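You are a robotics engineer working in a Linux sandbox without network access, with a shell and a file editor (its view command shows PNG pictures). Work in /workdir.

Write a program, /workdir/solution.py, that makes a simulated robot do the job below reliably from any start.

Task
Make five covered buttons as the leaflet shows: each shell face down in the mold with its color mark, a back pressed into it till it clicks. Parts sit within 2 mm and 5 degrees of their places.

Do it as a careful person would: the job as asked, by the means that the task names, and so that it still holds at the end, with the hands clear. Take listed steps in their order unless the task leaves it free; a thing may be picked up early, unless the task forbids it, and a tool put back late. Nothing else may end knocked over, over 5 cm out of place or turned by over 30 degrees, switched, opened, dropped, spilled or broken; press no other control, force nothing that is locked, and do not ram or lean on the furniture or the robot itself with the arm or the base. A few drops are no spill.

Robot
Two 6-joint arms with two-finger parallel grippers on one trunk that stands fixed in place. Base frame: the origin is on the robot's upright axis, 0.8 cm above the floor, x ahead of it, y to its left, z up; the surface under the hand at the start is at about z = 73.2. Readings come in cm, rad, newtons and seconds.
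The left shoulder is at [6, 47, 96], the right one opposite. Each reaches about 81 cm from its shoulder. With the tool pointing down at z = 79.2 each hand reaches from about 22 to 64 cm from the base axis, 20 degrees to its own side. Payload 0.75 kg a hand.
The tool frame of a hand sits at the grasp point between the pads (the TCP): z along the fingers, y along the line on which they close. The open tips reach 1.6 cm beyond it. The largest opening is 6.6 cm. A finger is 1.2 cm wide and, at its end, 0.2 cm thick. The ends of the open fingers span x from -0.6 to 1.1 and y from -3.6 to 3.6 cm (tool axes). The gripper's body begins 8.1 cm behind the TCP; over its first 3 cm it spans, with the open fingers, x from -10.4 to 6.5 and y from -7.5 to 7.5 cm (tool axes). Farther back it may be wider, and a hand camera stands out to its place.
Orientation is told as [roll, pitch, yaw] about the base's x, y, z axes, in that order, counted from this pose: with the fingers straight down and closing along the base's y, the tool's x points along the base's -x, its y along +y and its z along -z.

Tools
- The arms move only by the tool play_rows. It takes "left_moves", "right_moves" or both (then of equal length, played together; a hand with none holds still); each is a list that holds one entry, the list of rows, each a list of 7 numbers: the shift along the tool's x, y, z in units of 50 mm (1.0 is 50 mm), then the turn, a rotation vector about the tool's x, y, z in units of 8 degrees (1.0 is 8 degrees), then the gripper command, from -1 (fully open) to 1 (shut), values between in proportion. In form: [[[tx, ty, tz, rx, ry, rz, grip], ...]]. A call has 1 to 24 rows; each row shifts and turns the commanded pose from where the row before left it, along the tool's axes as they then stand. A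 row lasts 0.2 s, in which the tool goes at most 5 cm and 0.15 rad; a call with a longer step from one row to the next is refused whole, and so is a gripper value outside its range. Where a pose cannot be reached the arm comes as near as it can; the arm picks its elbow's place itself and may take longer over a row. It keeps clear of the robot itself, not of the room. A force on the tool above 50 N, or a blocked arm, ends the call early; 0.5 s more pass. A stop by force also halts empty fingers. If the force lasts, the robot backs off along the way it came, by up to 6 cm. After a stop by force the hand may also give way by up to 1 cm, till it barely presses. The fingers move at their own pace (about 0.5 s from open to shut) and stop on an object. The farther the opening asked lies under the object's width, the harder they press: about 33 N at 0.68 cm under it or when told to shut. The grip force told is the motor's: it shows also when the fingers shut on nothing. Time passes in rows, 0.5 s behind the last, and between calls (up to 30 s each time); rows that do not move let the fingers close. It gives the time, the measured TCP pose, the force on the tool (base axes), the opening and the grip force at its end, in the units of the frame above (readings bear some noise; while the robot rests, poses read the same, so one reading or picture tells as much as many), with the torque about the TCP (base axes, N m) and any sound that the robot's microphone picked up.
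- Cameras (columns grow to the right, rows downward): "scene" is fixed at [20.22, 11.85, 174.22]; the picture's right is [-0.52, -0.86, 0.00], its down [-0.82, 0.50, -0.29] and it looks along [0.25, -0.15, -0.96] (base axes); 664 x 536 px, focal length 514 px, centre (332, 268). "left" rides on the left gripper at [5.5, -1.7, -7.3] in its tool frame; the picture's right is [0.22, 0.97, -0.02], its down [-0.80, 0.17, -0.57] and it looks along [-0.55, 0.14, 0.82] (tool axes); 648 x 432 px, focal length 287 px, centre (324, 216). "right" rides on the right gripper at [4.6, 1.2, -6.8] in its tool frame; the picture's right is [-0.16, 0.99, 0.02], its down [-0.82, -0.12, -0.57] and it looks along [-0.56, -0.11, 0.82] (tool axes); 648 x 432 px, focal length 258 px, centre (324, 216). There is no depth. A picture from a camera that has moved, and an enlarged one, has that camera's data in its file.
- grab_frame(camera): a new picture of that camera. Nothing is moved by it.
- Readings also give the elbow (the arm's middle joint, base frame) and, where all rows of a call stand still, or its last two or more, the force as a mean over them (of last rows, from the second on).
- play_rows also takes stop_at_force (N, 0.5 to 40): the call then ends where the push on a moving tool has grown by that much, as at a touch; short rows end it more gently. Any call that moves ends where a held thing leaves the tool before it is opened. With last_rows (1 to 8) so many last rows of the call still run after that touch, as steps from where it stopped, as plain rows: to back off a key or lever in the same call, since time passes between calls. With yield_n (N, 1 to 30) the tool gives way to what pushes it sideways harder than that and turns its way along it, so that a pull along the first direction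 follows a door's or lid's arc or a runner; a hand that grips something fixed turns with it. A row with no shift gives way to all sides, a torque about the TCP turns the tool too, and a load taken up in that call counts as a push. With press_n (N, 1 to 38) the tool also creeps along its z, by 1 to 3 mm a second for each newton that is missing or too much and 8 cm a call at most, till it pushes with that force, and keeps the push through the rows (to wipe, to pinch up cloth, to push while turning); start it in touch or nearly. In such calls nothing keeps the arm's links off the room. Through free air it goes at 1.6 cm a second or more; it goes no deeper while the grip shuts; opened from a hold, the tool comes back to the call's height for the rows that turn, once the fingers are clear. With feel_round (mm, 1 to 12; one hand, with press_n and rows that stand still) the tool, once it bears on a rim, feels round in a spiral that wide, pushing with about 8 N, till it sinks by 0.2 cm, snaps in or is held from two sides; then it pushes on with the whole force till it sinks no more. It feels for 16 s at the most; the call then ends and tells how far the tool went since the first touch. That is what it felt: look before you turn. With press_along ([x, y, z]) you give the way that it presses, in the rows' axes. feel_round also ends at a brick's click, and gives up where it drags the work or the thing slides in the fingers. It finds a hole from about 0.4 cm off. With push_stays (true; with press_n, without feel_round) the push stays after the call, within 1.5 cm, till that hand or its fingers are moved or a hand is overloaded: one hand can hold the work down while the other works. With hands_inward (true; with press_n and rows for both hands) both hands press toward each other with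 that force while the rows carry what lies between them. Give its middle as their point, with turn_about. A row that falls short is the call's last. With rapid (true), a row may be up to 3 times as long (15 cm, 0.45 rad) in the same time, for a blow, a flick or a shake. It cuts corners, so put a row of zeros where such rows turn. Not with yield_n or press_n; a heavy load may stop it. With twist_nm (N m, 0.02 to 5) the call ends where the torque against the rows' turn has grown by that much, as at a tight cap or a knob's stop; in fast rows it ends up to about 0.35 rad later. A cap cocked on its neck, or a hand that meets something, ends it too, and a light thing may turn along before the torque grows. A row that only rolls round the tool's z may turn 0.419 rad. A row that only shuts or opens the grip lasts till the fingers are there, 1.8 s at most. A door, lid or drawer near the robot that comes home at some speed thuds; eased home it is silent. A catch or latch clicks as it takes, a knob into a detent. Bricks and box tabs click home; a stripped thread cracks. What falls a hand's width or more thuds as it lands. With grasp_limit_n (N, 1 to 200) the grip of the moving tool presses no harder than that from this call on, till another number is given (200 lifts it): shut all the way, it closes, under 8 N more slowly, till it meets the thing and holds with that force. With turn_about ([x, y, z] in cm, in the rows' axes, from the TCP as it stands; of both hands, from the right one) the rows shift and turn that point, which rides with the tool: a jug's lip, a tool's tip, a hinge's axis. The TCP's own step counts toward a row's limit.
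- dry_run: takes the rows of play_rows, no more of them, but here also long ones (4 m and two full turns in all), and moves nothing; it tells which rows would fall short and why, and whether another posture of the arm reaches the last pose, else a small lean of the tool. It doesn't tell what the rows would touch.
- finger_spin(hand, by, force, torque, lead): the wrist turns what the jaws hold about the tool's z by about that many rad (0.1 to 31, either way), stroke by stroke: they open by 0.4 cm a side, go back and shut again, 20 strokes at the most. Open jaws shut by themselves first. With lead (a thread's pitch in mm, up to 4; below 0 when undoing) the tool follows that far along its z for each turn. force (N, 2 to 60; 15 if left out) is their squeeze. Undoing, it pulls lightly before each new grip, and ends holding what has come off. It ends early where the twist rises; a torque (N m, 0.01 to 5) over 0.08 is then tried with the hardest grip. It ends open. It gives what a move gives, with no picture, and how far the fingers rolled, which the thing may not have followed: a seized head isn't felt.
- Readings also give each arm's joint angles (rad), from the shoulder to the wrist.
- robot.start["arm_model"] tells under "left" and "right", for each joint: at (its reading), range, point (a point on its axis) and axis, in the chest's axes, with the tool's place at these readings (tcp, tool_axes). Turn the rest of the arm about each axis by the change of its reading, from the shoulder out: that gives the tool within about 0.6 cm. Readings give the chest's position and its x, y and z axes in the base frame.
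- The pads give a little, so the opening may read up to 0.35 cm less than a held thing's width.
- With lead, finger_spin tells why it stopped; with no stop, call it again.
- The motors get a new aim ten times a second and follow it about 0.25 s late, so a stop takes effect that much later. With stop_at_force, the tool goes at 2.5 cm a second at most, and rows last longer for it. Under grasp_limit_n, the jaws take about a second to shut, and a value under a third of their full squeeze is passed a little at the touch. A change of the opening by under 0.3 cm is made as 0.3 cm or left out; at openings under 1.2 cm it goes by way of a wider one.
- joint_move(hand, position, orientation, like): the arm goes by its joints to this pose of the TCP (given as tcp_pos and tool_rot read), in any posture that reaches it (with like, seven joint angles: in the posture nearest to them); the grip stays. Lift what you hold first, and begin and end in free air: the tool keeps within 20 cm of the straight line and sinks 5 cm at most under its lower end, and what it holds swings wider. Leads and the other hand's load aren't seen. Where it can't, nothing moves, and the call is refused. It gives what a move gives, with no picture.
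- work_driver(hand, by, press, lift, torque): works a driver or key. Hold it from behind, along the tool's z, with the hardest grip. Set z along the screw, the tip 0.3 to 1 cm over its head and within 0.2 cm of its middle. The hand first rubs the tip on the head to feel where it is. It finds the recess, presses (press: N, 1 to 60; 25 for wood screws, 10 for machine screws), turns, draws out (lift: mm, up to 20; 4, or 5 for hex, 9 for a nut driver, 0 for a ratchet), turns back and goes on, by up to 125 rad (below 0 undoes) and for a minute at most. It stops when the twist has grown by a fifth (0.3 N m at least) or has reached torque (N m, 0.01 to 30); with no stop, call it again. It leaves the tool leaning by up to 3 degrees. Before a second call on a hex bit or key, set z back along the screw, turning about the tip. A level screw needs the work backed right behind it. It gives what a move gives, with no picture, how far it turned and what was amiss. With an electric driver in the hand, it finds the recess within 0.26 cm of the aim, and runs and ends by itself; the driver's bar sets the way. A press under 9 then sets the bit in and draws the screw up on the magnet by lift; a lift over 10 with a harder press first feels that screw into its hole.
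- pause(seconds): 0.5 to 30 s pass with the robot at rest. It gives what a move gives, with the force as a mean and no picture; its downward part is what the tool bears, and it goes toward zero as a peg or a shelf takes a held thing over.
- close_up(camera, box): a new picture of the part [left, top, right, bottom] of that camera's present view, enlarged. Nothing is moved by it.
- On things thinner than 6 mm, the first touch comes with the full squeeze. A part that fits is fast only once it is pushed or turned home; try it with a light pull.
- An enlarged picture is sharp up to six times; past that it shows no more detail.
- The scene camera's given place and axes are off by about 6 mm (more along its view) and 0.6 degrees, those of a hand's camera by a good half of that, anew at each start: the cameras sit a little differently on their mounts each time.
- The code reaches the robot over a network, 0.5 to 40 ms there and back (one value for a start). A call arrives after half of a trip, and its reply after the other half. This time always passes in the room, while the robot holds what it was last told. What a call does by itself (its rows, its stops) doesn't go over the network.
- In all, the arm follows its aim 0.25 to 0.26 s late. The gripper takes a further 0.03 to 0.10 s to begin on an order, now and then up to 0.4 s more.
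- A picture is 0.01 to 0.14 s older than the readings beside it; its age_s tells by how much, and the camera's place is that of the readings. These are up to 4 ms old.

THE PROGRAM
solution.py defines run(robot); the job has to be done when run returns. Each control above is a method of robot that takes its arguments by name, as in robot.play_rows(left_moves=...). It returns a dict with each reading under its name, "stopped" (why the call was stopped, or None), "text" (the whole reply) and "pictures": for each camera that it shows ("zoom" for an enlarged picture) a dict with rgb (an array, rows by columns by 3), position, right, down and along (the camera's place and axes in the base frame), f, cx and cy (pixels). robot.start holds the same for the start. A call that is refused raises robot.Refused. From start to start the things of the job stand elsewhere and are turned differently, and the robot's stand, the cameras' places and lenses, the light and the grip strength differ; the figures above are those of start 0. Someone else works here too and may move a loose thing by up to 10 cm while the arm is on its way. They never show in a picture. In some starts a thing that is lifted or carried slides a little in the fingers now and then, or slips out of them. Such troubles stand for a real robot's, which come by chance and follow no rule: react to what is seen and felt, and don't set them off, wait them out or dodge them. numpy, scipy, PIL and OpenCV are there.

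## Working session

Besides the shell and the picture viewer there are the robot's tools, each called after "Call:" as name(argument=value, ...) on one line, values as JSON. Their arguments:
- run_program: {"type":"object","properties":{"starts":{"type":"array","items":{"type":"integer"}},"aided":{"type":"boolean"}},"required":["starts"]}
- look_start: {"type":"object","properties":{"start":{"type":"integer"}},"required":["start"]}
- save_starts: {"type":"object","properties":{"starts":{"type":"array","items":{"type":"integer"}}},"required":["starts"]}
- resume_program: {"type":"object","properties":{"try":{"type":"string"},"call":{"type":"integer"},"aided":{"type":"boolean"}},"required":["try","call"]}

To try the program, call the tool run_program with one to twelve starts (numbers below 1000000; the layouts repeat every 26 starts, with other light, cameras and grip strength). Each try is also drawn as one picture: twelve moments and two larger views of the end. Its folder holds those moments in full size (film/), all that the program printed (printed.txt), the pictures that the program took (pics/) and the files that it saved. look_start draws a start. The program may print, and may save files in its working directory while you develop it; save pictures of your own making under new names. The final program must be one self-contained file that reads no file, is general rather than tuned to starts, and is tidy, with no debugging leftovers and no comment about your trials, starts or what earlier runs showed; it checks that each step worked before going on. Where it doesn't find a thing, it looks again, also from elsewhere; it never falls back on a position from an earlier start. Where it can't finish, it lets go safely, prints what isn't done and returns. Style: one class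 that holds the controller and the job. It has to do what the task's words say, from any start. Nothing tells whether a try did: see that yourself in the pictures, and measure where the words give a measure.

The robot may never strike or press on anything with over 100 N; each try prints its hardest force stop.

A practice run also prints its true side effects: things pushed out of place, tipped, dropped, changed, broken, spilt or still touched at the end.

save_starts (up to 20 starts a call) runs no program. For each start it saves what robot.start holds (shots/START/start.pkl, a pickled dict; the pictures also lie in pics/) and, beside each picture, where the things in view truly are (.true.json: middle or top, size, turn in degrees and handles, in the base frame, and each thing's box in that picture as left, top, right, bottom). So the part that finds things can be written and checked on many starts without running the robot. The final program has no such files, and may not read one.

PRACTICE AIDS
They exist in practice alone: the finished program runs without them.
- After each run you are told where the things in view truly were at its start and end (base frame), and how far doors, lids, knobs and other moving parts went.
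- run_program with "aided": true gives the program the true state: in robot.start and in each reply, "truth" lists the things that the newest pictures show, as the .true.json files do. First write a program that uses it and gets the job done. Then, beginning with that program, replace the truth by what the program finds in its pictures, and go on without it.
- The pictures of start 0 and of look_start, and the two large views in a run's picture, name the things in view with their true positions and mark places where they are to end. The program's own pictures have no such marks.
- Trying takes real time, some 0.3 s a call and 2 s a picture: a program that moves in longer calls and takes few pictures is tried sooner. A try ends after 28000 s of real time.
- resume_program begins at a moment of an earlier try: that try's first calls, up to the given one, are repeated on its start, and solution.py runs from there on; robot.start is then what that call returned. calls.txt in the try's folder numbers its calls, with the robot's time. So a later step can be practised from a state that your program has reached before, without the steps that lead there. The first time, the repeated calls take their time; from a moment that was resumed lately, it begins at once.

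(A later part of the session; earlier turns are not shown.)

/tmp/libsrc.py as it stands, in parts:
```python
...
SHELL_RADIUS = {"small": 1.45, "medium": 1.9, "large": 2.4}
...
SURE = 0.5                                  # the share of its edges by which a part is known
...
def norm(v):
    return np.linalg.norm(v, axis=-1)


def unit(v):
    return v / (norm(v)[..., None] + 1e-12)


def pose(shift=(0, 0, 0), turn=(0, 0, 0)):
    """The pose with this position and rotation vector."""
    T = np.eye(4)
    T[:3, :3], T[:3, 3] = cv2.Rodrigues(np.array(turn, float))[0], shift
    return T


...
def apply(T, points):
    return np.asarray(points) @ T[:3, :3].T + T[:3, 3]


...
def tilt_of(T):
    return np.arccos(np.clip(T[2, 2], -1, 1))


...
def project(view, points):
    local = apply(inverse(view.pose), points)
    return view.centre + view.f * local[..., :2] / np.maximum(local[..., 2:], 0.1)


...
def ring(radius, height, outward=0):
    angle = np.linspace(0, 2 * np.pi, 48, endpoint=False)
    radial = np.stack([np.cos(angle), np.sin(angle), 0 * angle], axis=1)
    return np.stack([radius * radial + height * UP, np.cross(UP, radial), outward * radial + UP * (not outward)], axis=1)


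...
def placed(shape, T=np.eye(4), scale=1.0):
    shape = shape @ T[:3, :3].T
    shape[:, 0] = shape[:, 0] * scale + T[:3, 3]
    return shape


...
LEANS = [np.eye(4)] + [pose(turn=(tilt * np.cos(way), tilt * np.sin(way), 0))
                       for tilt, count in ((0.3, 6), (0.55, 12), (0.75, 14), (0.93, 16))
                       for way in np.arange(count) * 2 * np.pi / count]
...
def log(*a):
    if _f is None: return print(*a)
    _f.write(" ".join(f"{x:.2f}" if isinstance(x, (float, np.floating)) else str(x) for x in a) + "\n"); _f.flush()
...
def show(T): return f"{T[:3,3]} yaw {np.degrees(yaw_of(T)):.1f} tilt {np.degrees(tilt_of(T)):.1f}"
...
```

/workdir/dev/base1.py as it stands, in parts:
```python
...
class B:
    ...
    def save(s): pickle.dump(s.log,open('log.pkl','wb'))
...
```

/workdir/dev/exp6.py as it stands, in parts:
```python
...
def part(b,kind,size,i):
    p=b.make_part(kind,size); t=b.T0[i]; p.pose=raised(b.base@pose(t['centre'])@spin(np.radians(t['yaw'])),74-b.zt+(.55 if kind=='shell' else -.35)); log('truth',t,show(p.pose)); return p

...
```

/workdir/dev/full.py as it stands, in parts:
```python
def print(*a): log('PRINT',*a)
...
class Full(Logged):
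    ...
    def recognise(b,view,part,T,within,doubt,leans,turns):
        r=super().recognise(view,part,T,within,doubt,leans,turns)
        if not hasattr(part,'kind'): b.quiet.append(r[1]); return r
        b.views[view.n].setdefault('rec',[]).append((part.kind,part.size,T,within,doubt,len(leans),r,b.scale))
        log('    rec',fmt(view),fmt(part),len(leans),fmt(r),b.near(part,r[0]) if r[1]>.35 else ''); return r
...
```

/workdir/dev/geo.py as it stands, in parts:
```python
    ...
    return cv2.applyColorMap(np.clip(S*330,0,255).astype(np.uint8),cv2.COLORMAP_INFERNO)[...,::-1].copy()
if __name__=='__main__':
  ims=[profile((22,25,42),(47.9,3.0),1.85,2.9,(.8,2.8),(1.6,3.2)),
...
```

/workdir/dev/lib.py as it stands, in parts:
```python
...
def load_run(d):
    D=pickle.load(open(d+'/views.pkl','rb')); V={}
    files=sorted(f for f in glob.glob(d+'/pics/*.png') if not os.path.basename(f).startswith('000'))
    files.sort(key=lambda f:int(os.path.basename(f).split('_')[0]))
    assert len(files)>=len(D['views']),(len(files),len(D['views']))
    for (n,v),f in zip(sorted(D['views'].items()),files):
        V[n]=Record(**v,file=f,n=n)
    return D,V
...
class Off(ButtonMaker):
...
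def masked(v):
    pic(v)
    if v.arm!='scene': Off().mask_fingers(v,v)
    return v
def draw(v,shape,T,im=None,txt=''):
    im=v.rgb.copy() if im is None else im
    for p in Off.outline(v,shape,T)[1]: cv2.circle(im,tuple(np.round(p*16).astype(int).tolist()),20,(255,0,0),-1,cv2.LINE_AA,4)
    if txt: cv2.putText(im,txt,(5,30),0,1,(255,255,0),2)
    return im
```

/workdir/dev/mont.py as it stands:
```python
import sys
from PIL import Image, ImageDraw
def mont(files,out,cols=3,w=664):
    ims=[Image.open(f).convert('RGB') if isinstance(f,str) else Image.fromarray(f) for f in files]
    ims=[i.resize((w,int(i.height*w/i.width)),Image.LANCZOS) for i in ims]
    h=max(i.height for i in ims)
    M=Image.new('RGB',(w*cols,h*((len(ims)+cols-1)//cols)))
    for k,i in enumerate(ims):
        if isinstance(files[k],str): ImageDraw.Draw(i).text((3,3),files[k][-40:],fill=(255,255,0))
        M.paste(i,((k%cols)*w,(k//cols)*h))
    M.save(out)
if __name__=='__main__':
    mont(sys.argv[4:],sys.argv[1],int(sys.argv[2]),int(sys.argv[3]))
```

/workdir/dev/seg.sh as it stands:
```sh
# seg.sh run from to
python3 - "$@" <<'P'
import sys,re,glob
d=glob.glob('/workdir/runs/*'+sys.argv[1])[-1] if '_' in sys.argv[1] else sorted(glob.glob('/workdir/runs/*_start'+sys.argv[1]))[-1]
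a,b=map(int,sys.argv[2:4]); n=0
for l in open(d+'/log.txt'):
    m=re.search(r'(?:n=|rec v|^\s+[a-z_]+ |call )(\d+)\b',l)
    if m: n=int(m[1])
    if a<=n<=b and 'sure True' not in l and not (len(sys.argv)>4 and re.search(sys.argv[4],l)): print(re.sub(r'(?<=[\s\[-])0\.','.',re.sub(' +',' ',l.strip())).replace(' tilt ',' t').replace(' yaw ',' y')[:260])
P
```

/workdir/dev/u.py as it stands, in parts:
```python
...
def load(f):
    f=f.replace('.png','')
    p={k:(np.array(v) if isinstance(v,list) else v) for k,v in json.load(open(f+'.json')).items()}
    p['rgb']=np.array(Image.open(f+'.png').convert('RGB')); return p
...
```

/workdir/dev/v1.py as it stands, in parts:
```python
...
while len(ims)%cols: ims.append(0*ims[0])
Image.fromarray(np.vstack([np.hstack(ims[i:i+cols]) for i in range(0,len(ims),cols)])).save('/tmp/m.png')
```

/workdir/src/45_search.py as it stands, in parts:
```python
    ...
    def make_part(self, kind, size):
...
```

```bash
cd /workdir; python3 dev/sum.py runs/031_* | sed 's/(True, True),\? \?/T/g; s/\(scan \(? \)*\)\{4,\}/SCANS /g; s/\(SCANS \[[^]]*\] \)\{3,\}/NOTFOUND* /g' | cut -c1-900; grep -A25 Traceback runs/031_start49/log.txt | tail -14; python3 - <<'E'
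import pickle,sys
sys.path.insert(0,'dev')
for s in (27,39,49,50):
    d=pickle.load(open(f'runs/031_start{s}/views.pkl','rb'))
    seen={}
    for n,v in d['views'].items():
        for t in v['truth'] or []:
            if ('button back' in t['name'] or 'button shell' in t['name']) and t['tilt']>55: seen[(t['name'],tuple(round(x) for x in t['centre']),t['tilt'])]=seen.get((t['name'],tuple(round(x) for x in t['centre']),t['tilt']),n)
    print(s,seen)
E
```

```text
== runs/031_start27 | 32 11.2s scan scan l2p15 
 75 -11.2s l6p15> [DROP 92 z1.3] [the left arm did not get there: x] [a small shell slipped out of the fingers] NOTFOUND* [Giving up: a small shell does not get to its seat] 
 2266 11.2b scan r7p-0> l2p20 [DROP 2315 z7.0] [the left arm did not get there: x] [a small back slipped out of the fingers] SCANS r7p5> [DROP 2405 z2.6] [the right arm did not get there: x] [a small back slipped out of the fingers] scan l2p20 [SHIFT 2422 7] [DROP 2424 z6.4] [the left arm did not get there: x] [a small back slipped out of the fingers] scan l1p5 REFIND_BLOCKn=2443 [DROP 2445 z7.7] [the left arm did not get there: x] [a small back slipped out of the fingers] SCANS [a small back lies out of reach] [a small back lies out of reach] [a small back lies out of reach] [a small back lies out of reach] [a small back lies out of reach] [a small back lies out of reach] [a small back lies out of reach] [Giving up: a small back does not get to its seat] 
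 2526 6.2s l2p5 [SHIFT 2542 3] [DROP 2545 z6.6] [the left arm did not get there: x] [a medium shell slipped out of the fingers] scan l2p5 [a medium shell cannot be put down as it is held] l2p20 [SHIFT 2594 4] | 2624 -6.2s l6p5> r2p10 
 2684 6.2b r4p40 [SHIFT 2723 9] HF0.04/1 [a medium back does not show clearly in the fingers] HF0.04/1 HF0.04/1 l4p25 [DROP 2758 z7.5] [the left arm did not get there: x] [a medium back slipped out of the fingers] SCANS l4p25 | 2880 -6.2b r1p5 
 2911 0.0s l4p35 [DROP 2930 z6.9] [the left arm did not get there: x] [a large shell slipped out of the fingers] scan r5p20 [SHIFT 2948 3] [DROP 2957 z7.7] [the right arm did not get there: x] [a large shell slipped out of the fingers] scan r5p20 
 2991 0.0b r2p20 [Not done: a small button lacks its back.] [Not done: a small button lacks its shell and its b] 
 END [(True, False), TTT(False, False)]
== runs/031_start39 
 32 11.2s scan l2p5 [DROP 51 z6.6] [the left arm did not get there: x] [a small shell slipped out of the fingers] scan l2p5 [SHIFT 72 7] [DROP 76 z6.1] [the left arm did not get there: x] [a small shell slipped out of the fingers] NOTFOUND* [Giving up: a small shell does not get to its seat] 
 1635 -11.2s l5p35 [a small shell cannot be put down as it is held] [DROP 1657 z5.7] [the left arm did not get there: x] [a small shell slipped out of the fingers] SCANS r4p30 [SHIFT 1756 8] [DROP 1758 z6.5] [the right arm did not get there: x] [a small shell slipped out of the fingers] SCANS [a small shell lies out of reach] [a small shell lies out of reach] [a small shell lies out of reach] [a small shell lies out of reach] [a small shell lies out of reach] [a small shell lies out of reach] [a small shell lies out of reach] [a small shell lies out of reach] [a small shell lies out of reach] [a small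 shell lies out of reach] [a small shell lies out of reach] [Giving up: a small shell does not get to its seat] 
 1837 6.2s l2p20 REFIND_BLOCKn=1853 | 1879 -6.2s l4p35 | 1912 6.2b scan r6p-0> l1p10 | 1987 -6.2b r2p20 | 2025 0.0s l2p20 
 2058 0.0b r8p35k14 [DROP 2075 z7.2] [the right arm did not get there: x] [a large back slipped out of the fingers] scan r6p35 [DROP 2096 z6.6] [the right arm did not get there: x] [a large back slipped out of the fingers] scan r8p-35 [Not done: a small button lacks its shell and its b] [Not done: a small button lacks its shell and its b] 
 END [(False, False), TTT(False, False)]
== runs/031_start49 | 32 11.2s scan l2p5 | 68 -11.2s l5p35 
 102 11.2b scan scan r6p-0> [DROP 128 z6.6] [the right arm did not get there: x] [a small back slipped out of the fingers] SCANS [a small back lies out of reach] [a small back lies out of reach] [a small back lies out of reach] [a small back lies out of reach] [a small back lies out of reach] [a small back lies out of reach] [a small back lies out of reach] [a small back lies out of reach] [a small back lies out of reach] [a small back lies out of reach] [a small back lies out of reach] [a small back lies out of reach] [a small back lies out of reach] [a small back lies out of reach] [Giving up: a small back does not get to its seat] 
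 196 -11.2b [a small back lies out of reach] [a small back lies out of reach] [a small back lies out of reach] [a small back lies out of reach] [a small back lies out of reach] [a small back lies out of reach] [a small back lies out of reach] [a small back lies out of reach] [a small back lies out of reach] [a small back lies out of reach] [a small back lies out of reach] [a small back lies out of reach] [a small back lies out of reach] [a small back lies out of reach] [a small back lies out of reach] [a small back lies out of reach] [Giving up: a small back does not get to its seat] | 196 6.2s l2p5 | 224 -6.2s l3p30 
 250 6.2b r6p5> [DROP 269 z0.9] l1p5 | 309 -6.2b r2p15 
 345 0.0s l2p15 [SHIFT 357 4] REFIND_BLOCKn=361 
 384 0.0b r3p25 [DROP 400 z7.0] [the right arm did not get there: x] [a large back slipped out of the fingers] scan r11p35k29 [SHIFT 422 6] [Not done: a small button lacks its back.] [Not done: a small button lacks its back.] 
 END [(True, False), TTT(True, False)]
== runs/031_start50 
 32 11.2s scan scan l2p10 [DROP 71 z3.3] 
 76 -11.2s l6p5> r2p5 [DROP 123 z7.0] [the right arm did not get there: x] [a small shell slipped out of the fingers] scan r2p5 [DROP 141 z6.5] [the right arm did not get there: x] [a small shell slipped out of the fingers] scan r2p5 [DROP 159 z6.2] [the right arm did not get there: x] [a small shell slipped out of the fingers] scan r4p5 
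 191 11.2b scan scan r7p10> l1p10 [DROP 243 z6.5] [the left arm did not get there: x] [a small back slipped out of the fingers] scan l1p10 HT0.33/2 
 286 -11.2b r1p5 [DROP 299 z6.6] [the right arm did not get there: x] [a small back slipped out of the fingers] scan r1p5 | 336 6.2s l2p20 
 367 -6.2s l6p5> [DROP 382 z3.0] [the left arm did not get there: x] [a medium shell slipped out of the fingers] NOTFOUND* [Giving up: a medium shell does not get to its seat] 
 1856 6.2b r4p-35 [DROP 1871 z7.4] [the right arm did not get there: x] [a medium back slipped out of the fingers] scan r3p-25 [a medium back is not where it was] scan r2p20 HT0.41/0 
 1925 0.0s l3p35 [DROP 1951 z3.5] 
 1956 0.0b r2p5 [DROP 1988 z3.7] [Not done: a medium button lacks its shell and its ] 
 END [TTT(False, False), T]
27 {('button shell', (31, -3, 75), 180): 93, ('small button back', (37, 3, 75), 132): 2316, ('small button back', (37, 21, 75), 132): 2446, ('small button back', (40, 7, 75), 122): 2759}
39 {('button shell', (53, 16, 74), 180): 77}
49 {('small button back', (33, -8, 74), 132): 129}
50 {('button shell', (31, 3, 75), 180): 383}
```

```bash
cd /workdir && cat dev/lib.py dev/v1.py; cat > dev/over.py <<'E'
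from lib import *
import glob
def pic(d,n): return cv2.imread(glob.glob(f'{d}/pics/{n:03d}_*.png')[0])[...,::-1].copy()
def overturned(d):
    D=pickle.load(open(d+'/views.pkl','rb')); out=[]
    for n,v in D['views'].items():
        for t in v['truth'] or []:
            if ('button back' in t['name'] or 'button shell' in t['name']) and t['tilt']>60:
                c=apply(D['base'],t['centre']); c[2]=.6; V=Record(**v); px=project(V,c); k=v['f']/norm(c-v['pose'][:3,3])
                if 20<px[0]<628 and 20<px[1]<412: out.append((k,n,px,t))
    return D,out
if __name__=='__main__':
    tiles=[]
    for d in sorted(glob.glob('../runs/031_*')+glob.glob('../runs/021_*')+glob.glob('../runs/029_start19')):
        D,o=overturned(d); seen={}
        for k,n,px,t in sorted(o,key=lambda e:-e[0]):
            key=(t['name'],round(t['centre'][0]/2),round(t['centre'][1]/2)); eye=D['views'][n]['pose'][:3,3]
            if len(seen.setdefault(key,[]))<3 and all(norm(eye-e)>6 for e in seen[key]):
                try: im=pic(d,n)
                except IndexError: continue
                seen[key].append(eye); s=200/(6*k)
                im=cv2.warpAffine(im,np.array([[s,0,100-s*px[0]],[0,s,100-s*px[1]]]),(200,200),flags=cv2.INTER_CUBIC)
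                cv2.putText(im,f"{d[-2:]}:{n} t{t['tilt']}",(2,12),0,.45,(255,255,0)); tiles.append((d,key,im))
        print(d,list(seen))
    tiles=[t[2] for t in sorted(tiles,key=lambda t:t[:2])]
    while len(tiles)%6: tiles.append(0*tiles[0])
    cv2.imwrite('/tmp/m.png',np.vstack([np.hstack(tiles[i:i+6]) for i in range(0,len(tiles),6)])[...,::-1])
E
cd dev; ls ../runs/031_start27/pics | head -5; ls ../runs/031_start27/pics | wc -l; python3 over.py
```

```text
import sys, glob, pickle, json, os
sys.path.insert(0,'/workdir/dev')
from mont import mont
from PIL import Image
_src=''.join(open(f).read() for f in sorted(glob.glob('/workdir/src/*.py')))+open('/workdir/dev/tail.py').read()
_n=__name__; __name__='lib'
open('/tmp/libsrc.py','w').write(_src)
exec(compile(_src,'/tmp/libsrc.py','exec'))
def load_run(d):
    D=pickle.load(open(d+'/views.pkl','rb')); V={}
    files=sorted(f for f in glob.glob(d+'/pics/*.png') if not os.path.basename(f).startswith('000'))
    files.sort(key=lambda f:int(os.path.basename(f).split('_')[0]))
    assert len(files)>=len(D['views']),(len(files),len(D['views']))
    for (n,v),f in zip(sorted(D['views'].items()),files):
        V[n]=Record(**v,file=f,n=n)
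    return D,V
def pic(v):
    v.rgb=np.array(Image.open(v.file).convert('RGB'))
    v.hidden=None; v.slopes=None; v.fields={}
    return v
class Off(ButtonMaker):
    def __init__(s,scale=1.): s.random=np.random.default_rng(0); s.scale=scale
    def width(s,arm): return arm.width
def masked(v):
    pic(v)
    if v.arm!='scene': Off().mask_fingers(v,v)
    return v
def draw(v,shape,T,im=None,txt=''):
    im=v.rgb.copy() if im is None else im
    for p in Off.outline(v,shape,T)[1]: cv2.circle(im,tuple(np.round(p*16).astype(int).tolist()),20,(255,0,0),-1,cv2.LINE_AA,4)
    if txt: cv2.putText(im,txt,(5,30),0,1,(255,255,0),2)
    return im
from lib import *
d=sys.argv[1]; D,V=load_run(d); ims=[]
for n in map(int,sys.argv[2].split(',')):
    v=masked(V[n]); im=v.rgb.copy(); txt=str(n)
    if getattr(v,'rec',None):
        r=max(v.rec,key=lambda r:r[6][1]); p=Off(r[7]).make_part(r[0],r[1]); im=draw(v,p.shape,r[6][0]); txt+=f' {r[1]} {r[0]} {r[6][1]:.2f}'
    cv2.putText(im,txt,(5,30),0,1,(255,255,0),2); ims.append(im)
cols=int(sys.argv[3]) if len(sys.argv)>3 else 3
w=1500//cols if cols>2 else 648
ims=[cv2.resize(i,(w,w*2//3),interpolation=cv2.INTER_AREA) for i in ims]
while len(ims)%cols: ims.append(0*ims[0])
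Image.fromarray(np.vstack([np.hstack(ims[i:i+cols]) for i in range(0,len(ims),cols)])).save('/tmp/m.png')
000_left.json
000_left.png
000_right.json
000_right.png
000_scene.json
4604
../runs/021_start47 []
../runs/021_start52 []
../runs/021_start59 []
../runs/021_start68 []
../runs/021_start75 []
../runs/021_start76 []
../runs/029_start19 []
../runs/031_start27 [('button shell', 15, -2), ('small button back', 18, 10), ('small button back', 19, 2), ('small button back', 20, 3)]
../runs/031_start39 [('button shell', 27, 8)]
../runs/031_start49 [('small button back', 17, -4)]
../runs/031_start50 [('button shell', 16, 1)]
```

```bash
cd /workdir/dev && python3 - <<'E'
s=open('over.py').read()
s=s.replace("def pic(d,n): return cv2.imread(glob.glob(f'{d}/pics/{n:03d}_*.png')[0])[...,::-1].copy()\n","")
s=s.replace("D=pickle.load(open(d+'/views.pkl','rb')); out=[]","D,VV=load_run(d); D['V']=VV; out=[]").replace("im=pic(d,n)","im=pic(D['V'][n]).rgb")
s=s.replace("+glob.glob('../runs/021_*')+glob.glob('../runs/029_start19')","")
open('over.py','w').write(s)
E
python3 over.py; cd ..; grep -h -B1 -A3 "held thing left" runs/021_start47/log.txt runs/021_start68/log.txt runs/029_start19/log.txt | cut -c1-170 | grep -v "^PRINT"
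```

```text
../runs/031_start27 [('button shell', 15, -2), ('small button back', 18, 10), ('small button back', 19, 2), ('small button back', 20, 3)]
../runs/031_start39 [('button shell', 27, 8)]
../runs/031_start49 [('small button back', 17, -4)]
../runs/031_start50 [('button shell', 16, 1)]
press_back n=476 t=501 cpu=78 right mold-6.2
  !! call 478 stopped in row 9 (right hand): the held thing left the tool; the commanded pose is now the measured one []
scan n=480 t=507 cpu=78 right back 
    rec v482 medium back 1 ([ 55.44 -18.53   3.53] yaw 95.7 tilt 0.8 0.24) 
--
press_back n=428 t=424 cpu=71 left mold6.2
  !! call 430 stopped in row 9 (left hand): the held thing left the tool; the commanded pose is now the measured one []
take n=430 t=428 cpu=71 medium back mold6.2
    route 430 medium back mold6.2 -> plan(right 8.0 w0.5 pitch5 skew0 z0.28 rest=True)
--
press_back n=472 t=476 cpu=76 left mold6.2
  !! call 474 stopped in row 9 (left hand): the held thing left the tool; the commanded pose is now the measured one []
scan n=475 t=482 cpu=76 left back 
    rec v477 medium back 1 ([50.45 31.56  0.49] yaw 151.6 tilt 2.0 0.23) 
--
press_back n=605 t=617 cpu=105 left mold6.2
  !! call 607 stopped in row 7 (left hand): the held thing left the tool; the commanded pose is now the measured one []
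scan n=608 t=622 cpu=105 left back 
    rec v610 medium back 1 ([50.61 31.91  0.21] yaw 155.0 tilt 1.1 0.23) 
--
set_down n=410 t=464 cpu=114 right .
  !! call 412 stopped in row 1 (right hand): the held thing left the tool; the commanded pose is now the measured one []
scan n=414 t=468 cpu=115 right back
    rec v416 large back 1 ([ 55.39 -29.24   1.3 ] yaw -10.6 tilt 0.3 0.81) true [ 54.58 -29.46] d3.9 yaw 170 tilt 0
```

View /tmp/m.png

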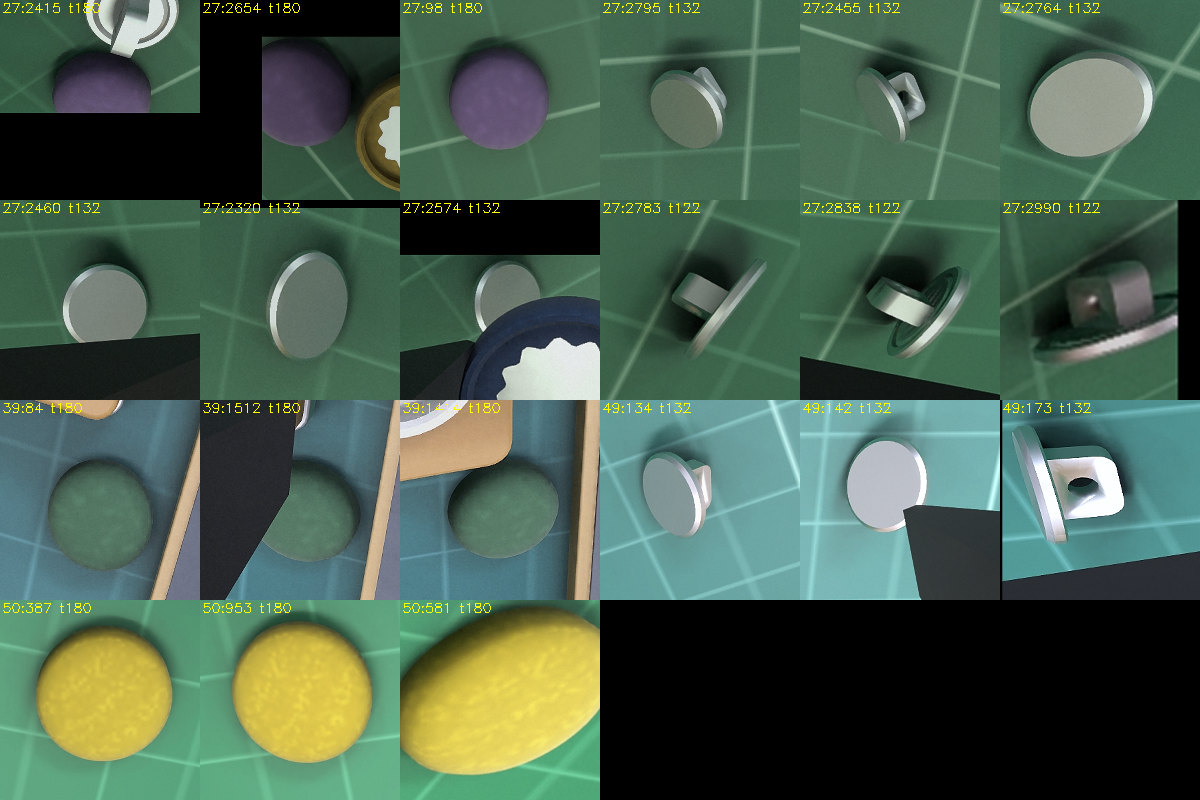

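```bash
cd /workdir/dev && cat > t_over.py <<'E'
from over import *
ims=[]
for d in sorted(glob.glob('../runs/031_*')):
    D,o=overturned(d); sc=[t['size'][0] for t in D['start']['truth'] if t['name']=='mold block'][0]/28.05; b=Off(sc); seen={}
    for k,n,px,t in o:
        v=D['V'][n]
        if v.f<400 or norm(px-(324,216))>120: continue
        key=(t['name'],round(t['centre'][0]/2),round(t['centre'][1]/2))
        if any(norm(v.pose[:3,3]-e)<3 for e in seen.setdefault(key,[])): continue
        seen[key].append(v.pose[:3,3]); masked(v)
        c=apply(D['base'],t['centre']); c[2]=.6
        if 'shell' in t['name']:
            r=t['size'][0]/2; r=sc*min(SHELL_RADIUS.values(),key=lambda x:abs(x*sc-r)); sh=np.vstack([ring(r,0),ring(r,0)]); leans=LEANS[:1]
        else:
            r=1.15; sh=placed(np.vstack([ring(r-.085,0),ring(r,-.085),ring(r,-.25,1)]),scale=sc); leans=LEANS; c[2]=1
        p=Record(rings=sh,shape=sh,body=sh,detail=sh)
        T,s=b.recognise(v,p,pose(c),1.5,1.0,leans,[0])
        pts=apply(T,np.vstack([ring(x*r,0)[:,0] for x in (.2,.4,.6,.75)])); smp=cv2.remap(v.rgb,project(v,pts)[None].astype(np.float32),None,cv2.INTER_LINEAR)[0].mean(1)
        view=np.degrees(np.arccos(unit(v.pose[:3,3]-T[:3,3])@T[:3,2]))
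        print(d[-2:],n,t['name'][-5:],180-t['tilt'],f'view {view:.0f}',T[:3,3]-c*(1,1,0),f'tilt {np.degrees(tilt_of(T)):.0f} share {s:.2f} plain {np.std(np.log(smp+10)):.3f}')
        ims.append(cv2.resize(draw(v,sh,T,txt=f'{n} {s:.2f}')[:,:540],(250,200),interpolation=cv2.INTER_AREA))
ims=ims[:24]
while len(ims)%6: ims.append(0*ims[0])
Image.fromarray(np.vstack([np.hstack(ims[i:i+6]) for i in range(0,len(ims),6)])).save('/tmp/m.png')
E
python3 t_over.py; grep -h "rec v" ../runs/031_start49/log.txt ../runs/031_start27/log.txt | grep "tilt 1[23]2" | tr -s ' ' | cut -c1-90 | head -20
```

```text
27 98 shell 0 view 21 [ 0.03 -0.05  0.68] tilt 1 share 0.77 plain 0.054
27 107 shell 0 view 27 [ 0.06 -0.13  0.74] tilt 1 share 0.74 plain 0.066
27 118 shell 0 view 36 [ 0.15 -0.49  0.14] tilt 3 share 0.72 plain 0.053
27 2320  back 48 view 40 [0.1 0.4 1.2] tilt 48 share 0.77 plain 0.017
27 2341  back 48 view 32 [0.05 0.49 1.25] tilt 49 share 0.75 plain 0.017
27 2350  back 48 view 59 [-0.46 -0.17  0.63] tilt 36 share 0.33 plain 0.619
27 2451  back 48 view 34 [-0.01  0.54  1.27] tilt 48 share 0.77 plain 0.014
27 2455  back 48 view 63 [-0.54 -0.01  1.13] tilt 42 share 0.30 plain 0.718
27 2463  back 48 view 50 [ 0.23 -0.5   1.11] tilt 47 share 0.76 plain 0.018
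27 2481  back 48 view 42 [0.69 0.27 1.23] tilt 39 share 0.37 plain 0.560
27 2549  back 48 view 36 [ 0.25 -0.52  1.2 ] tilt 48 share 0.76 plain 0.017
27 2578 shell 0 view 37 [-0.23  0.67  0.48] tilt 0 share 0.28 plain 0.459
27 2764  back 48 view 25 [ 0.24 -0.6   1.22] tilt 48 share 0.72 plain 0.011
27 2783  back 58 view 58 [0.18 0.15 0.11] tilt 30 share 0.35 plain 0.660
27 2838  back 58 view 46 [-0.77 -0.15  0.77] tilt 18 share 0.33 plain 0.666
39 84 shell 0 view 16 [0.49 0.11 0.62] tilt 1 share 0.63 plain 0.036
39 105 shell 0 view 34 [0.34 0.14 0.87] tilt 1 share 0.66 plain 0.229
39 110 shell 0 view 41 [ 0.6  -0.17  0.37] tilt 2 share 0.65 plain 0.066
39 118 shell 0 view 35 [0.38 0.06 0.75] tilt 3 share 0.72 plain 0.091
39 146 shell 0 view 54 [0.6  0.62 0.39] tilt 2 share 0.68 plain 0.108
39 156 shell 0 view 46 [1.03 0.03 0.19] tilt 1 share 0.67 plain 0.076
39 167 shell 0 view 46 [0.77 0.46 0.31] tilt 2 share 0.69 plain 0.094
39 1763 shell 0 view 45 [0.61 0.3  0.49] tilt 1 share 0.67 plain 0.092
49 134  back 48 view 55 [-0.68 -0.7   1.18] tilt 47 share 0.80 plain 0.010
49 142  back 48 view 29 [-0.66 -0.71  1.15] tilt 48 share 0.74 plain 0.007
49 164  back 48 view 50 [-0.33  0.15  1.66] tilt 21 share 0.30 plain 0.586
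50 387 shell 0 view 20 [-0.15  0.07  0.75] tilt 2 share 0.89 plain 0.036
50 397 shell 0 view 18 [-0.12  0.11  0.72] tilt 2 share 0.90 plain 0.030
50 422 shell 0 view 33 [-0.08 -0.14  0.8 ] tilt 4 share 0.80 plain 0.064
50 429 shell 0 view 48 [ 0.35  1.16 -0.2 ] tilt 1 share 0.70 plain 0.049
 rec v164 small back 49 ([34.31 -5.62 0.95] yaw 167.3 tilt 42.1 0.36) true [34.67 -5.43] d
 rec v172 small back 1 ([47.57 17.17 4.2 ] yaw 89.4 tilt 0.1 0.42) true [34.67 -5.43] d2.5
 rec v172 small back 49 ([48.42 17.21 3.34] yaw 84.2 tilt 11.2 0.40) true [34.67 -5.43] d2
 rec v173 small back 49 ([34.35 -6.25 -0.06] yaw -3.6 tilt 18.6 0.41) true [34.67 -5.43] d
 rec v177 small back 49 ([48.98 -0.6 3.01] yaw 88.4 tilt 38.9 0.44) true [34.67 -5.43] d2.
 rec v2324 small back 1 ([73.34 10.99 0.83] yaw 74.4 tilt 2.1 0.58) true [34.78 9.28] d2.3
 rec v2324 small back 49 ([72.89 10.99 1.13] yaw 76.2 tilt 4.6 0.65) true [34.78 9.28] d2.
 rec v2326 small back 1 ([73.08 13.63 1.78] yaw 93.6 tilt 5.0 0.68) true [34.78 9.28] d2.3
 rec v2334 small back 1 ([73.67 13.56 1.34] yaw 82.1 tilt 1.7 0.69) true [34.78 9.28] d2.3
 rec v2335 small back 1 ([73.29 10.92 0.89] yaw 75.4 tilt 2.5 0.65) true [34.78 9.28] d2.3
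 rec v2340 small back 1 ([47.15 16.68 4.36] yaw 76.8 tilt 1.5 0.45) true [34.78 9.28] d2.3
 rec v2340 small back 49 ([47.17 16.67 4.34] yaw 77.2 tilt 1.6 0.45) true [34.78 9.28] d2.
 rec v2354 small back 1 ([73.61 14.62 1.42] yaw 109.8 tilt 2.8 0.60) true [34.78 9.28] d2.
 rec v2354 small back 49 ([74.18 14.79 1.07] yaw 91.5 tilt 17.4 0.72) true [34.78 9.28] d2
 rec v2355 small back 1 ([73.77 17.42 1.94] yaw 91.1 tilt 1.4 0.45) true [34.78 9.28] d2.3
 rec v2355 small back 49 ([74.69 18.28 1.41] yaw 118.7 tilt 11.2 0.47) true [34.78 9.28] d
 rec v2357 small back 1 ([72.71 11.65 1.27] yaw 75.7 tilt 1.1 0.51) true [34.78 9.28] d2.3
 rec v2357 small back 49 ([73.05 11.78 1.02] yaw 95.1 tilt 18.8 0.64) true [34.78 9.28] d2
 rec v2374 small back 1 ([74.1 12.64 0.69] yaw 67.9 tilt 1.1 0.68) true [34.78 9.28] d2.3 
 rec v2378 small back 1 ([72. 10.77 1.61] yaw 70.1 tilt 0.6 0.57) true [34.78 9.28] d2.3 y
```

```bash
cd /workdir && for s in 49 27 39; do echo == $s; grep -B1 "colour" runs/031_start$s/log.txt | grep "rec v" | python3 -c "
import sys,re
for l in sys.stdin:
    g=re.findall(r'\[(.*?)\]',l)
    if len(g)<2: print('nt',' '.join(l.split())[:80]); continue
    a,b=[[float(x) for x in s.split()] for s in g[:2]]
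    if abs(a[0]-b[0])+abs(a[1]-b[1])>2.5 or int(l.split()[-1])>60: print(' '.join(l.split())[4:72])
" | awk '{ if ($5 ~ /\(\[7|\(\[8/ || $6 ~ /^7[0-9]\./) n++; else print } END {print n, "on leaflet"}'; done; grep -n "complete n=1635" -A60 runs/031_start39/log.txt | tr -s ' ' | grep -v "fit_block\|colour" | cut -c1-160 | head -16; sh dev/seg.sh 27 2556 2572 'fit_block' | cut -c1-170 | head -14;  sh dev/seg.sh 27 2723 2745 'zzz' | cut -c1-170 | head -24
```

```text
== 49
nt rec v35 large shell 1 ([53.41 34.17 1.31] yaw 22.0 tilt 1.1 0.18)
nt rec v36 large shell 1 ([45.05 33.33 1.37] yaw 20.2 tilt 0.9 0.19)
nt rec v37 large shell 1 ([52.93 25.15 2.33] yaw 19.5 tilt 0.4 0.15)
nt rec v106 large back 1 ([ 46.64 -27.92 1.28] yaw 123.3 tilt 0.3 0.30)
nt rec v107 large back 1 ([ 41.44 -32.44 0.47] yaw 44.2 tilt 0.2 0.26)
6 on leaflet
== 27
nt rec v35 large shell 1 ([53.58 33.85 1.45] yaw 24.9 tilt 1.5 0.18)
nt rec v36 large shell 1 ([44.35 33.4 0.98] yaw -1.8 tilt 0.5 0.23)
nt rec v2551 small shell 1 ([44.35 24.98 2.8 ] yaw -0.8 tilt 0.2 0.22)
37 on leaflet
== 39
nt rec v35 large shell 1 ([53.32 23.47 1.53] yaw -2.0 tilt 0.3 0.18)
nt rec v36 large shell 1 ([45.13 23.39 1.17] yaw 25.6 tilt 0.4 0.20)
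nt rec v37 large shell 1 ([53.52 15.15 1.22] yaw -3.2 tilt 0.5 0.18)
nt rec v1916 large back 1 ([ 43.32 -38.88 1.4 ] yaw 39.9 tilt 0.3 0.34)
14 on leaflet
2597:complete n=1635 t=2163 cpu=1369 mold-11.2 shell
2598-take n=1635 t=2163 cpu=1369 small shell mold-11.2
2599- route 1635 small shell mold-11.2 -> plan(left 4.9 w2.9 pitch35 skew0 z-0.22 rest=False)
2600- look 1639 left sure True [-0.03 0.14 0.02] [0.13 0.18 0.17]
2601- rec v1640 small shell 1 ([53.22 15.08 2.73] yaw 5.8 tilt 0.5 0.71) true [52.75 14.91] d2.9 yaw -90 tilt 0
2602- stays 1642 True part 0.66 [ 0.03 -0.03 -0.01]
2603- settle 1643 1 [ 0.05 -0.12 -0.01] Fz -6.40
2604- settle 1646 3 [-0. -0.02 -0.11] Fz 3.60
2605- grip 1647 2.82 30.80
2606-seat_shell n=1647 t=2184 cpu=1369 left mold-11.2
2607- look 1651 left sure True [-0.06 -0.01 -0.14] [ 0.09 -0.22 -0.22]
2609- spot_block 1651 v1651 (1.01) -> ([47.97 -5.17 2.93] yaw 1.1 tilt 0.0 1.00)
2613- held 1653 True [0.6 0.61 0.61] [ 0.04 0.02 -0.14] [ 1. 0. -0.] [ 51.89 -11.71 6.59] yaw 52.8 tilt 0.6 true [ 51.46 -11.86] d2.9 yaw -43 tilt 1
2614-PRINT Trying again: a small shell cannot be put down as it is held
2615- held 1655 True [0.6 0.61 0.61] [ 0.05 0.05 -0.12] [ 1. 0. -0.] [ 51.91 -11.73 6.58] yaw 52.8 tilt 0.7 true [ 51.46 -11.86] d2.9 yaw -43 tilt 1
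2616-set_down n=1655 t=2188 cpu=1371 left .
rec v2559 medium shell 1 ([44.07 25.22 2.73] y13.3 t.1 .89) true [44.12 25.28] d3.8 y-90 t0
stays 2561 True part .58 [ .06 -. -.06]
settle 2562 1 [ .07 -.08 .08] Fz 2.80
settle 2565 3 [-.04 .1 -.06] Fz 3.80
grip 2566 3.71 32.40
seat_shell n=2566 t=3118 cpu=2057 left mold6.2
spot_block 2570 v2570 (1.01) -> ([48.16 5.06 2.92] y.0 t.0 1.00)
held 2572 True [.8 .81 .81] [-.03 .05 -.01] [ 1. 1. -.] [35.21 11.42 6.85] y-17.1 t1.7 true [35.21 11.49] d3.8 y-120 t1
PRINT Trying again: a medium shell cannot be put down as it is held
fit_block 2726 (v2726) .25 -> ([41.3 -1.02 3.12] y2.4 t.0 .12)
spot_block 2726 v2726 (1.01) -> ([48.16 5.05 2.92] y.0 t.0 1.05)
fit_block 2726 (v2726) .40 -> ([48.14 5.07 2.92] y.0 t.0 .64)
fit_block 2727 (v2726 v2727) .08 -> ([48.15 5.07 2.93] y.1 t.0 .65)
fit_block 2727 (v2727) .08 -> ([48.15 5.05 2.94] y.1 t.0 .68)
held 2728 False [.16 .24 .29] [-.04 . -. ] [ . 1. -.] [42.01 5.15 6.66] y-89.1 t.7 true [41.9 5.63] d3.2 y-89 t14
PRINT Trying again: a medium back does not show clearly in the fingers
held 2730 False [.15 .24 .37] [-.04 . -. ] [ . 1. -.] [42.01 5.15 6.66] y-89.1 t.7 true [41.9 5.63] d3.2 y-89 t14
set_down n=2730 t=3252 cpu=2067 right .
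held 2734 False [.14 .25 .35] [-.04 . -. ] [ . 1. -.] [27.42 4.84 2.68] y-30.0 t.6 true [27.07 5.12] d3.2 y-30 t13
settle 2736 1 [ .11 -.09 -.05] Fz 3.90
grip 2738 1.69 .00
rec v2742 medium back 1 ([26.88 5.02 .34] y149.2 t.1 .77) true [26.76 5.17] d3.2 y-31 t0
take n=2742 t=3263 cpu=2067 medium back mold6.2
route 2742 medium back mold6.2 -> plan(left 4.2 w0.5 pitch25 skew0 z0.42 rest=False)
```

```bash
cd /workdir/dev && cat > t_ink.py <<'E'
from lib import *
ims=[]
for d in sorted(glob.glob('../runs/031_*')):
    D,V=load_run(d); out=[]
    for n,v in V.items():
        for r in getattr(v,'rec',[])[-1:] and [max(v.rec,key=lambda r:r[6][1])]:
            T,s=r[6]
            if s>SURE and r[4]==1.0 and T[0,3]>66:
                masked(v); part=Off(r[7]).make_part(r[0],r[1]); view=v
                light = cv2.GaussianBlur(view.rgb.mean(axis=2), (0, 0), 1) + 15
                ink = cv2.morphologyEx(light, cv2.MORPH_CLOSE, np.ones((7, 7))) > 1.3 * light
                radii = norm(np.dstack(np.indices(ink.shape)[::-1]) - project(view, T[:3, 3]))
                radii *= norm(T[:3, 3] - view.pose[:3, 3]) / (view.f * part.radius)
                k=ink[(radii > 1.2) & (radii < 3)].mean(); out.append(round(k,3))
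                if k<.02: print(d[-2:],n,r[0],r[1],show(T),round(s,2),round(k,3)); ims.append(cv2.resize(draw(v,part.shape,T,txt=str(n)),(400,267),interpolation=cv2.INTER_AREA))
    print(d,np.percentile(out,[0,10,50,90]) if out else '')
D,V=load_run('../runs/031_start27')
for n in (2728,2734):
    v=masked(V[n]); r=v.rec[0]; ims.append(cv2.resize(draw(v,Off(r[7]).make_part(r[0],r[1]).shape,r[6][0],txt=str(n)),(400,267),interpolation=cv2.INTER_AREA))
ims=ims[-9:]
while len(ims)%3: ims.append(0*ims[0])
Image.fromarray(np.vstack([np.hstack(ims[i:i+3]) for i in range(0,len(ims),3)])).save('/tmp/m.png')
E
python3 t_ink.py; cd ..; sh dev/seg.sh 27 2684 2724 'zzz' | cut -c1-170 | head -24
```

```text
27 2389 back small [76.04 26.88  0.7 ] yaw 12.5 tilt 53.2 0.56 0.012
../runs/031_start27 [0.01 0.03 0.04 0.06]
39 1922 back small [ 66.4  -33.22   0.58] yaw -0.5 tilt 0.2 0.73 0.0
../runs/031_start39 [0.   0.05 0.07 0.08]
49 196 back small [74.54 24.61  0.75] yaw 13.9 tilt 54.6 0.56 0.009
../runs/031_start49 [0.01 0.02 0.04 0.05]
../runs/031_start50 
rec v2684 medium shell 1 ([48.12 -1.17 3.32] y-42.6 t.2 .86) true [48.02 -1.13] d3.8 y-146 t0
SEATED medium shell mold-6.2 [-.03 .01 .01] y-45.0 t.0
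complete n=2684 t=3208 cpu=2064 mold6.2 back
take n=2684 t=3208 cpu=2064 medium back mold6.2
route 2684 medium back mold6.2 -> plan(right 4.4 w0.5 pitch40 skew0 z0.51 rest=False)
rec v2690 medium back 1 ([ 41.82 -14.39 1.31] y96.2 t.0 .75) true [ 41.67 -14.4 ] d3.2 y96 t0
stays 2692 True part .48 [ . .01 -.03]
settle 2695 3 [.01 .14 .06] Fz 2.30
settle 2698 3 [ .01 -.07 -.09] Fz -5.10
grip 2699 .40 32.00
press_back n=2699 t=3224 cpu=2064 right mold6.2
fit_block 2703 (v2703) .25 -> ([48.15 5.07 2.93] y-.2 t.0 .65)
fit_block 2704 (v2703 v2704) .08 -> ([48.14 5.05 2.93] y-.2 t.0 .62)
fit_block 2704 (v2704) .08 -> ([48.14 5.05 2.93] y-.1 t.0 .60)
held 2705 True [.62 .62 .62] [-.04 . -. ] [ . 1. -.] [48.56 11.34 5.96] y-90.4 t.9 true [48.51 11.43] d3.2 y-90 t1
stays 2707 True block .67 [ .01 .03 -.01]
settle 2710 3 [-.03 .04 -. ] Fz 2.70
settle 2711 1 [-.06 -.02 .07] Fz 2.90
press 2712 [ .16 -.34 -.04] [-2.3, -1.2, 6.2]
press 2713 [ .38 -.67 -.44] [1.8, .8, 7.0]
press 2714 [ .32 -.69 -.59] [6.1, 3.5, 12.8]
press 2715 [ .32 -.69 -.57] [1.6, -1.0, 15.7]
press 2716 [ .3 -.72 -.57] [9.5, 7.3, 18.0]
press 2717 [ .27 -.72 -.58] [-5.6, -4.8, 23.0]
```

View /tmp/m.png

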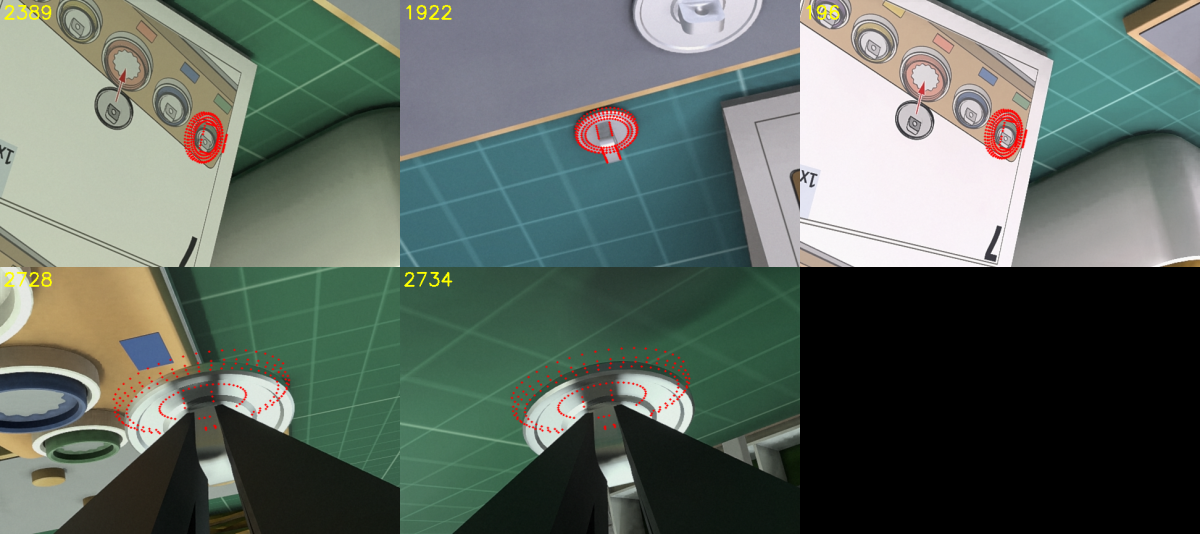

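```bash
cd /workdir && cat > dev/presses.py <<'E'
import sys,re,glob,numpy as np
np.set_printoptions(precision=2,suppress=True,linewidth=170)
R=[]
for d in sys.argv[1:]:
    cur=None
    for l in open(d+'/log.txt'):
        l=' '.join(l.split())
        if l.startswith('route') and 'pitch' in l: pitch=int(re.search(r'pitch(\S+)',l)[1])
        if l.startswith('press_back'): cur=dict(d=d[5:]+' '+l.split()[1],pitch=pitch,s=[],p=[],tries=0,snap=False); R.append(cur)
        elif cur is not None:
            v=lambda i=0:[float(x) for x in re.findall(r'\[(.*?)\]',l)[i].replace(',',' ').split()]
            if l.startswith('held'): cur['tries']+=bool(cur['p']) 
            if l.startswith('settle') and not cur['p']: cur['s']=v()
            if l.startswith('press ') and not cur['tries']: cur['p'].append(v()+[v(1)[2],cur['snap']])
            if 'snap' in l: cur['snap']=True
            if l.startswith('grip') or l.startswith('PRINT'): cur=None
R=[r for r in R if r['p']]
for lo,hi in ((-50,-15),(-14,12),(13,27),(28,60)):
    S=[r for r in R if lo<=r['pitch']<=hi]
    if not S: continue
    lat=np.array([max(np.hypot(*p[:2]) for p in r['p']) for r in S]); z0=[r['s'][2] for r in S]; z1=[r['p'][0][2] for r in S if not r['p'][0][4]]
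    print(lo,hi,len(S),'hover',np.percentile(z0,[0,50,100]),'first z',np.percentile(z1,[0,10,50,90,100]),'max lateral',np.percentile(lat,[50,90,100]),'retries',sum(r['tries']>0 for r in S))
for r in R:
    if r['tries'] or max(np.hypot(*p[:2]) for p in r['p'])>.2: print(r['d'],r['pitch'],r['tries'],r['s'],[p[:4] for p in r['p'][:3]])
E
python3 dev/presses.py runs/029_* runs/030_* runs/031_*
```

```text
-50 -15 5 hover [-0.09 -0.02  0.07] first z [0.12 0.14 0.17 0.2  0.21] max lateral [0.1  0.18 0.18] retries 0
-14 12 49 hover [-0.2   0.01  0.2 ] first z [0.09 0.11 0.16 0.21 0.36] max lateral [0.09 0.15 0.21] retries 1
13 27 25 hover [-0.13 -0.01  0.24] first z [0.11 0.12 0.16 0.2  0.22] max lateral [0.1  0.22 0.42] retries 1
28 60 14 hover [-0.11  0.07  0.23] first z [-0.04  0.02  0.12  0.15  0.17] max lateral [0.09 0.18 0.88] retries 0
029_start4 n=170 5 0 [0.07, -0.09, 0.18] [[0.02, 0.1, 0.15, 7.6], [0.02, 0.19, 0.01, 11.4], [0.02, 0.21, 0.0, 13.0]]
029_start9 n=314 25 1 [-0.06, -0.07, -0.06] [[-0.09, -0.21, 0.16, 6.6], [-0.1, -0.23, 0.16, 11.2], [-0.11, -0.24, 0.16, 15.0]]
030_start10 n=133 20 0 [0.04, 0.02, 0.21] [[-0.09, -0.14, 0.17, 5.6], [-0.09, -0.13, 0.17, 8.1], [-0.09, -0.14, 0.16, 9.7]]
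030_start18 n=341 15 0 [0.05, 0.06, 0.24] [[-0.04, -0.09, 0.16, 6.0], [-0.04, -0.1, 0.15, 10.8], [-0.06, -0.11, 0.13, 15.0]]
030_start18 n=456 5 2 [-0.13, 0.08, 0.08] [[-0.08, 0.11, 0.3, 8.2]]
031_start27 n=2699 40 0 [-0.06, -0.02, 0.07] [[0.16, -0.34, -0.04, 6.2], [0.38, -0.67, -0.44, 7.0], [0.32, -0.69, -0.59, 12.8]]
031_start50 n=1896 20 0 [-0.03, -0.01, -0.01] [[0.03, 0.03, 0.2, 8.8], [0.03, -0.01, 0.15, 11.2], [0.07, -0.04, 0.11, 15.8]]
```

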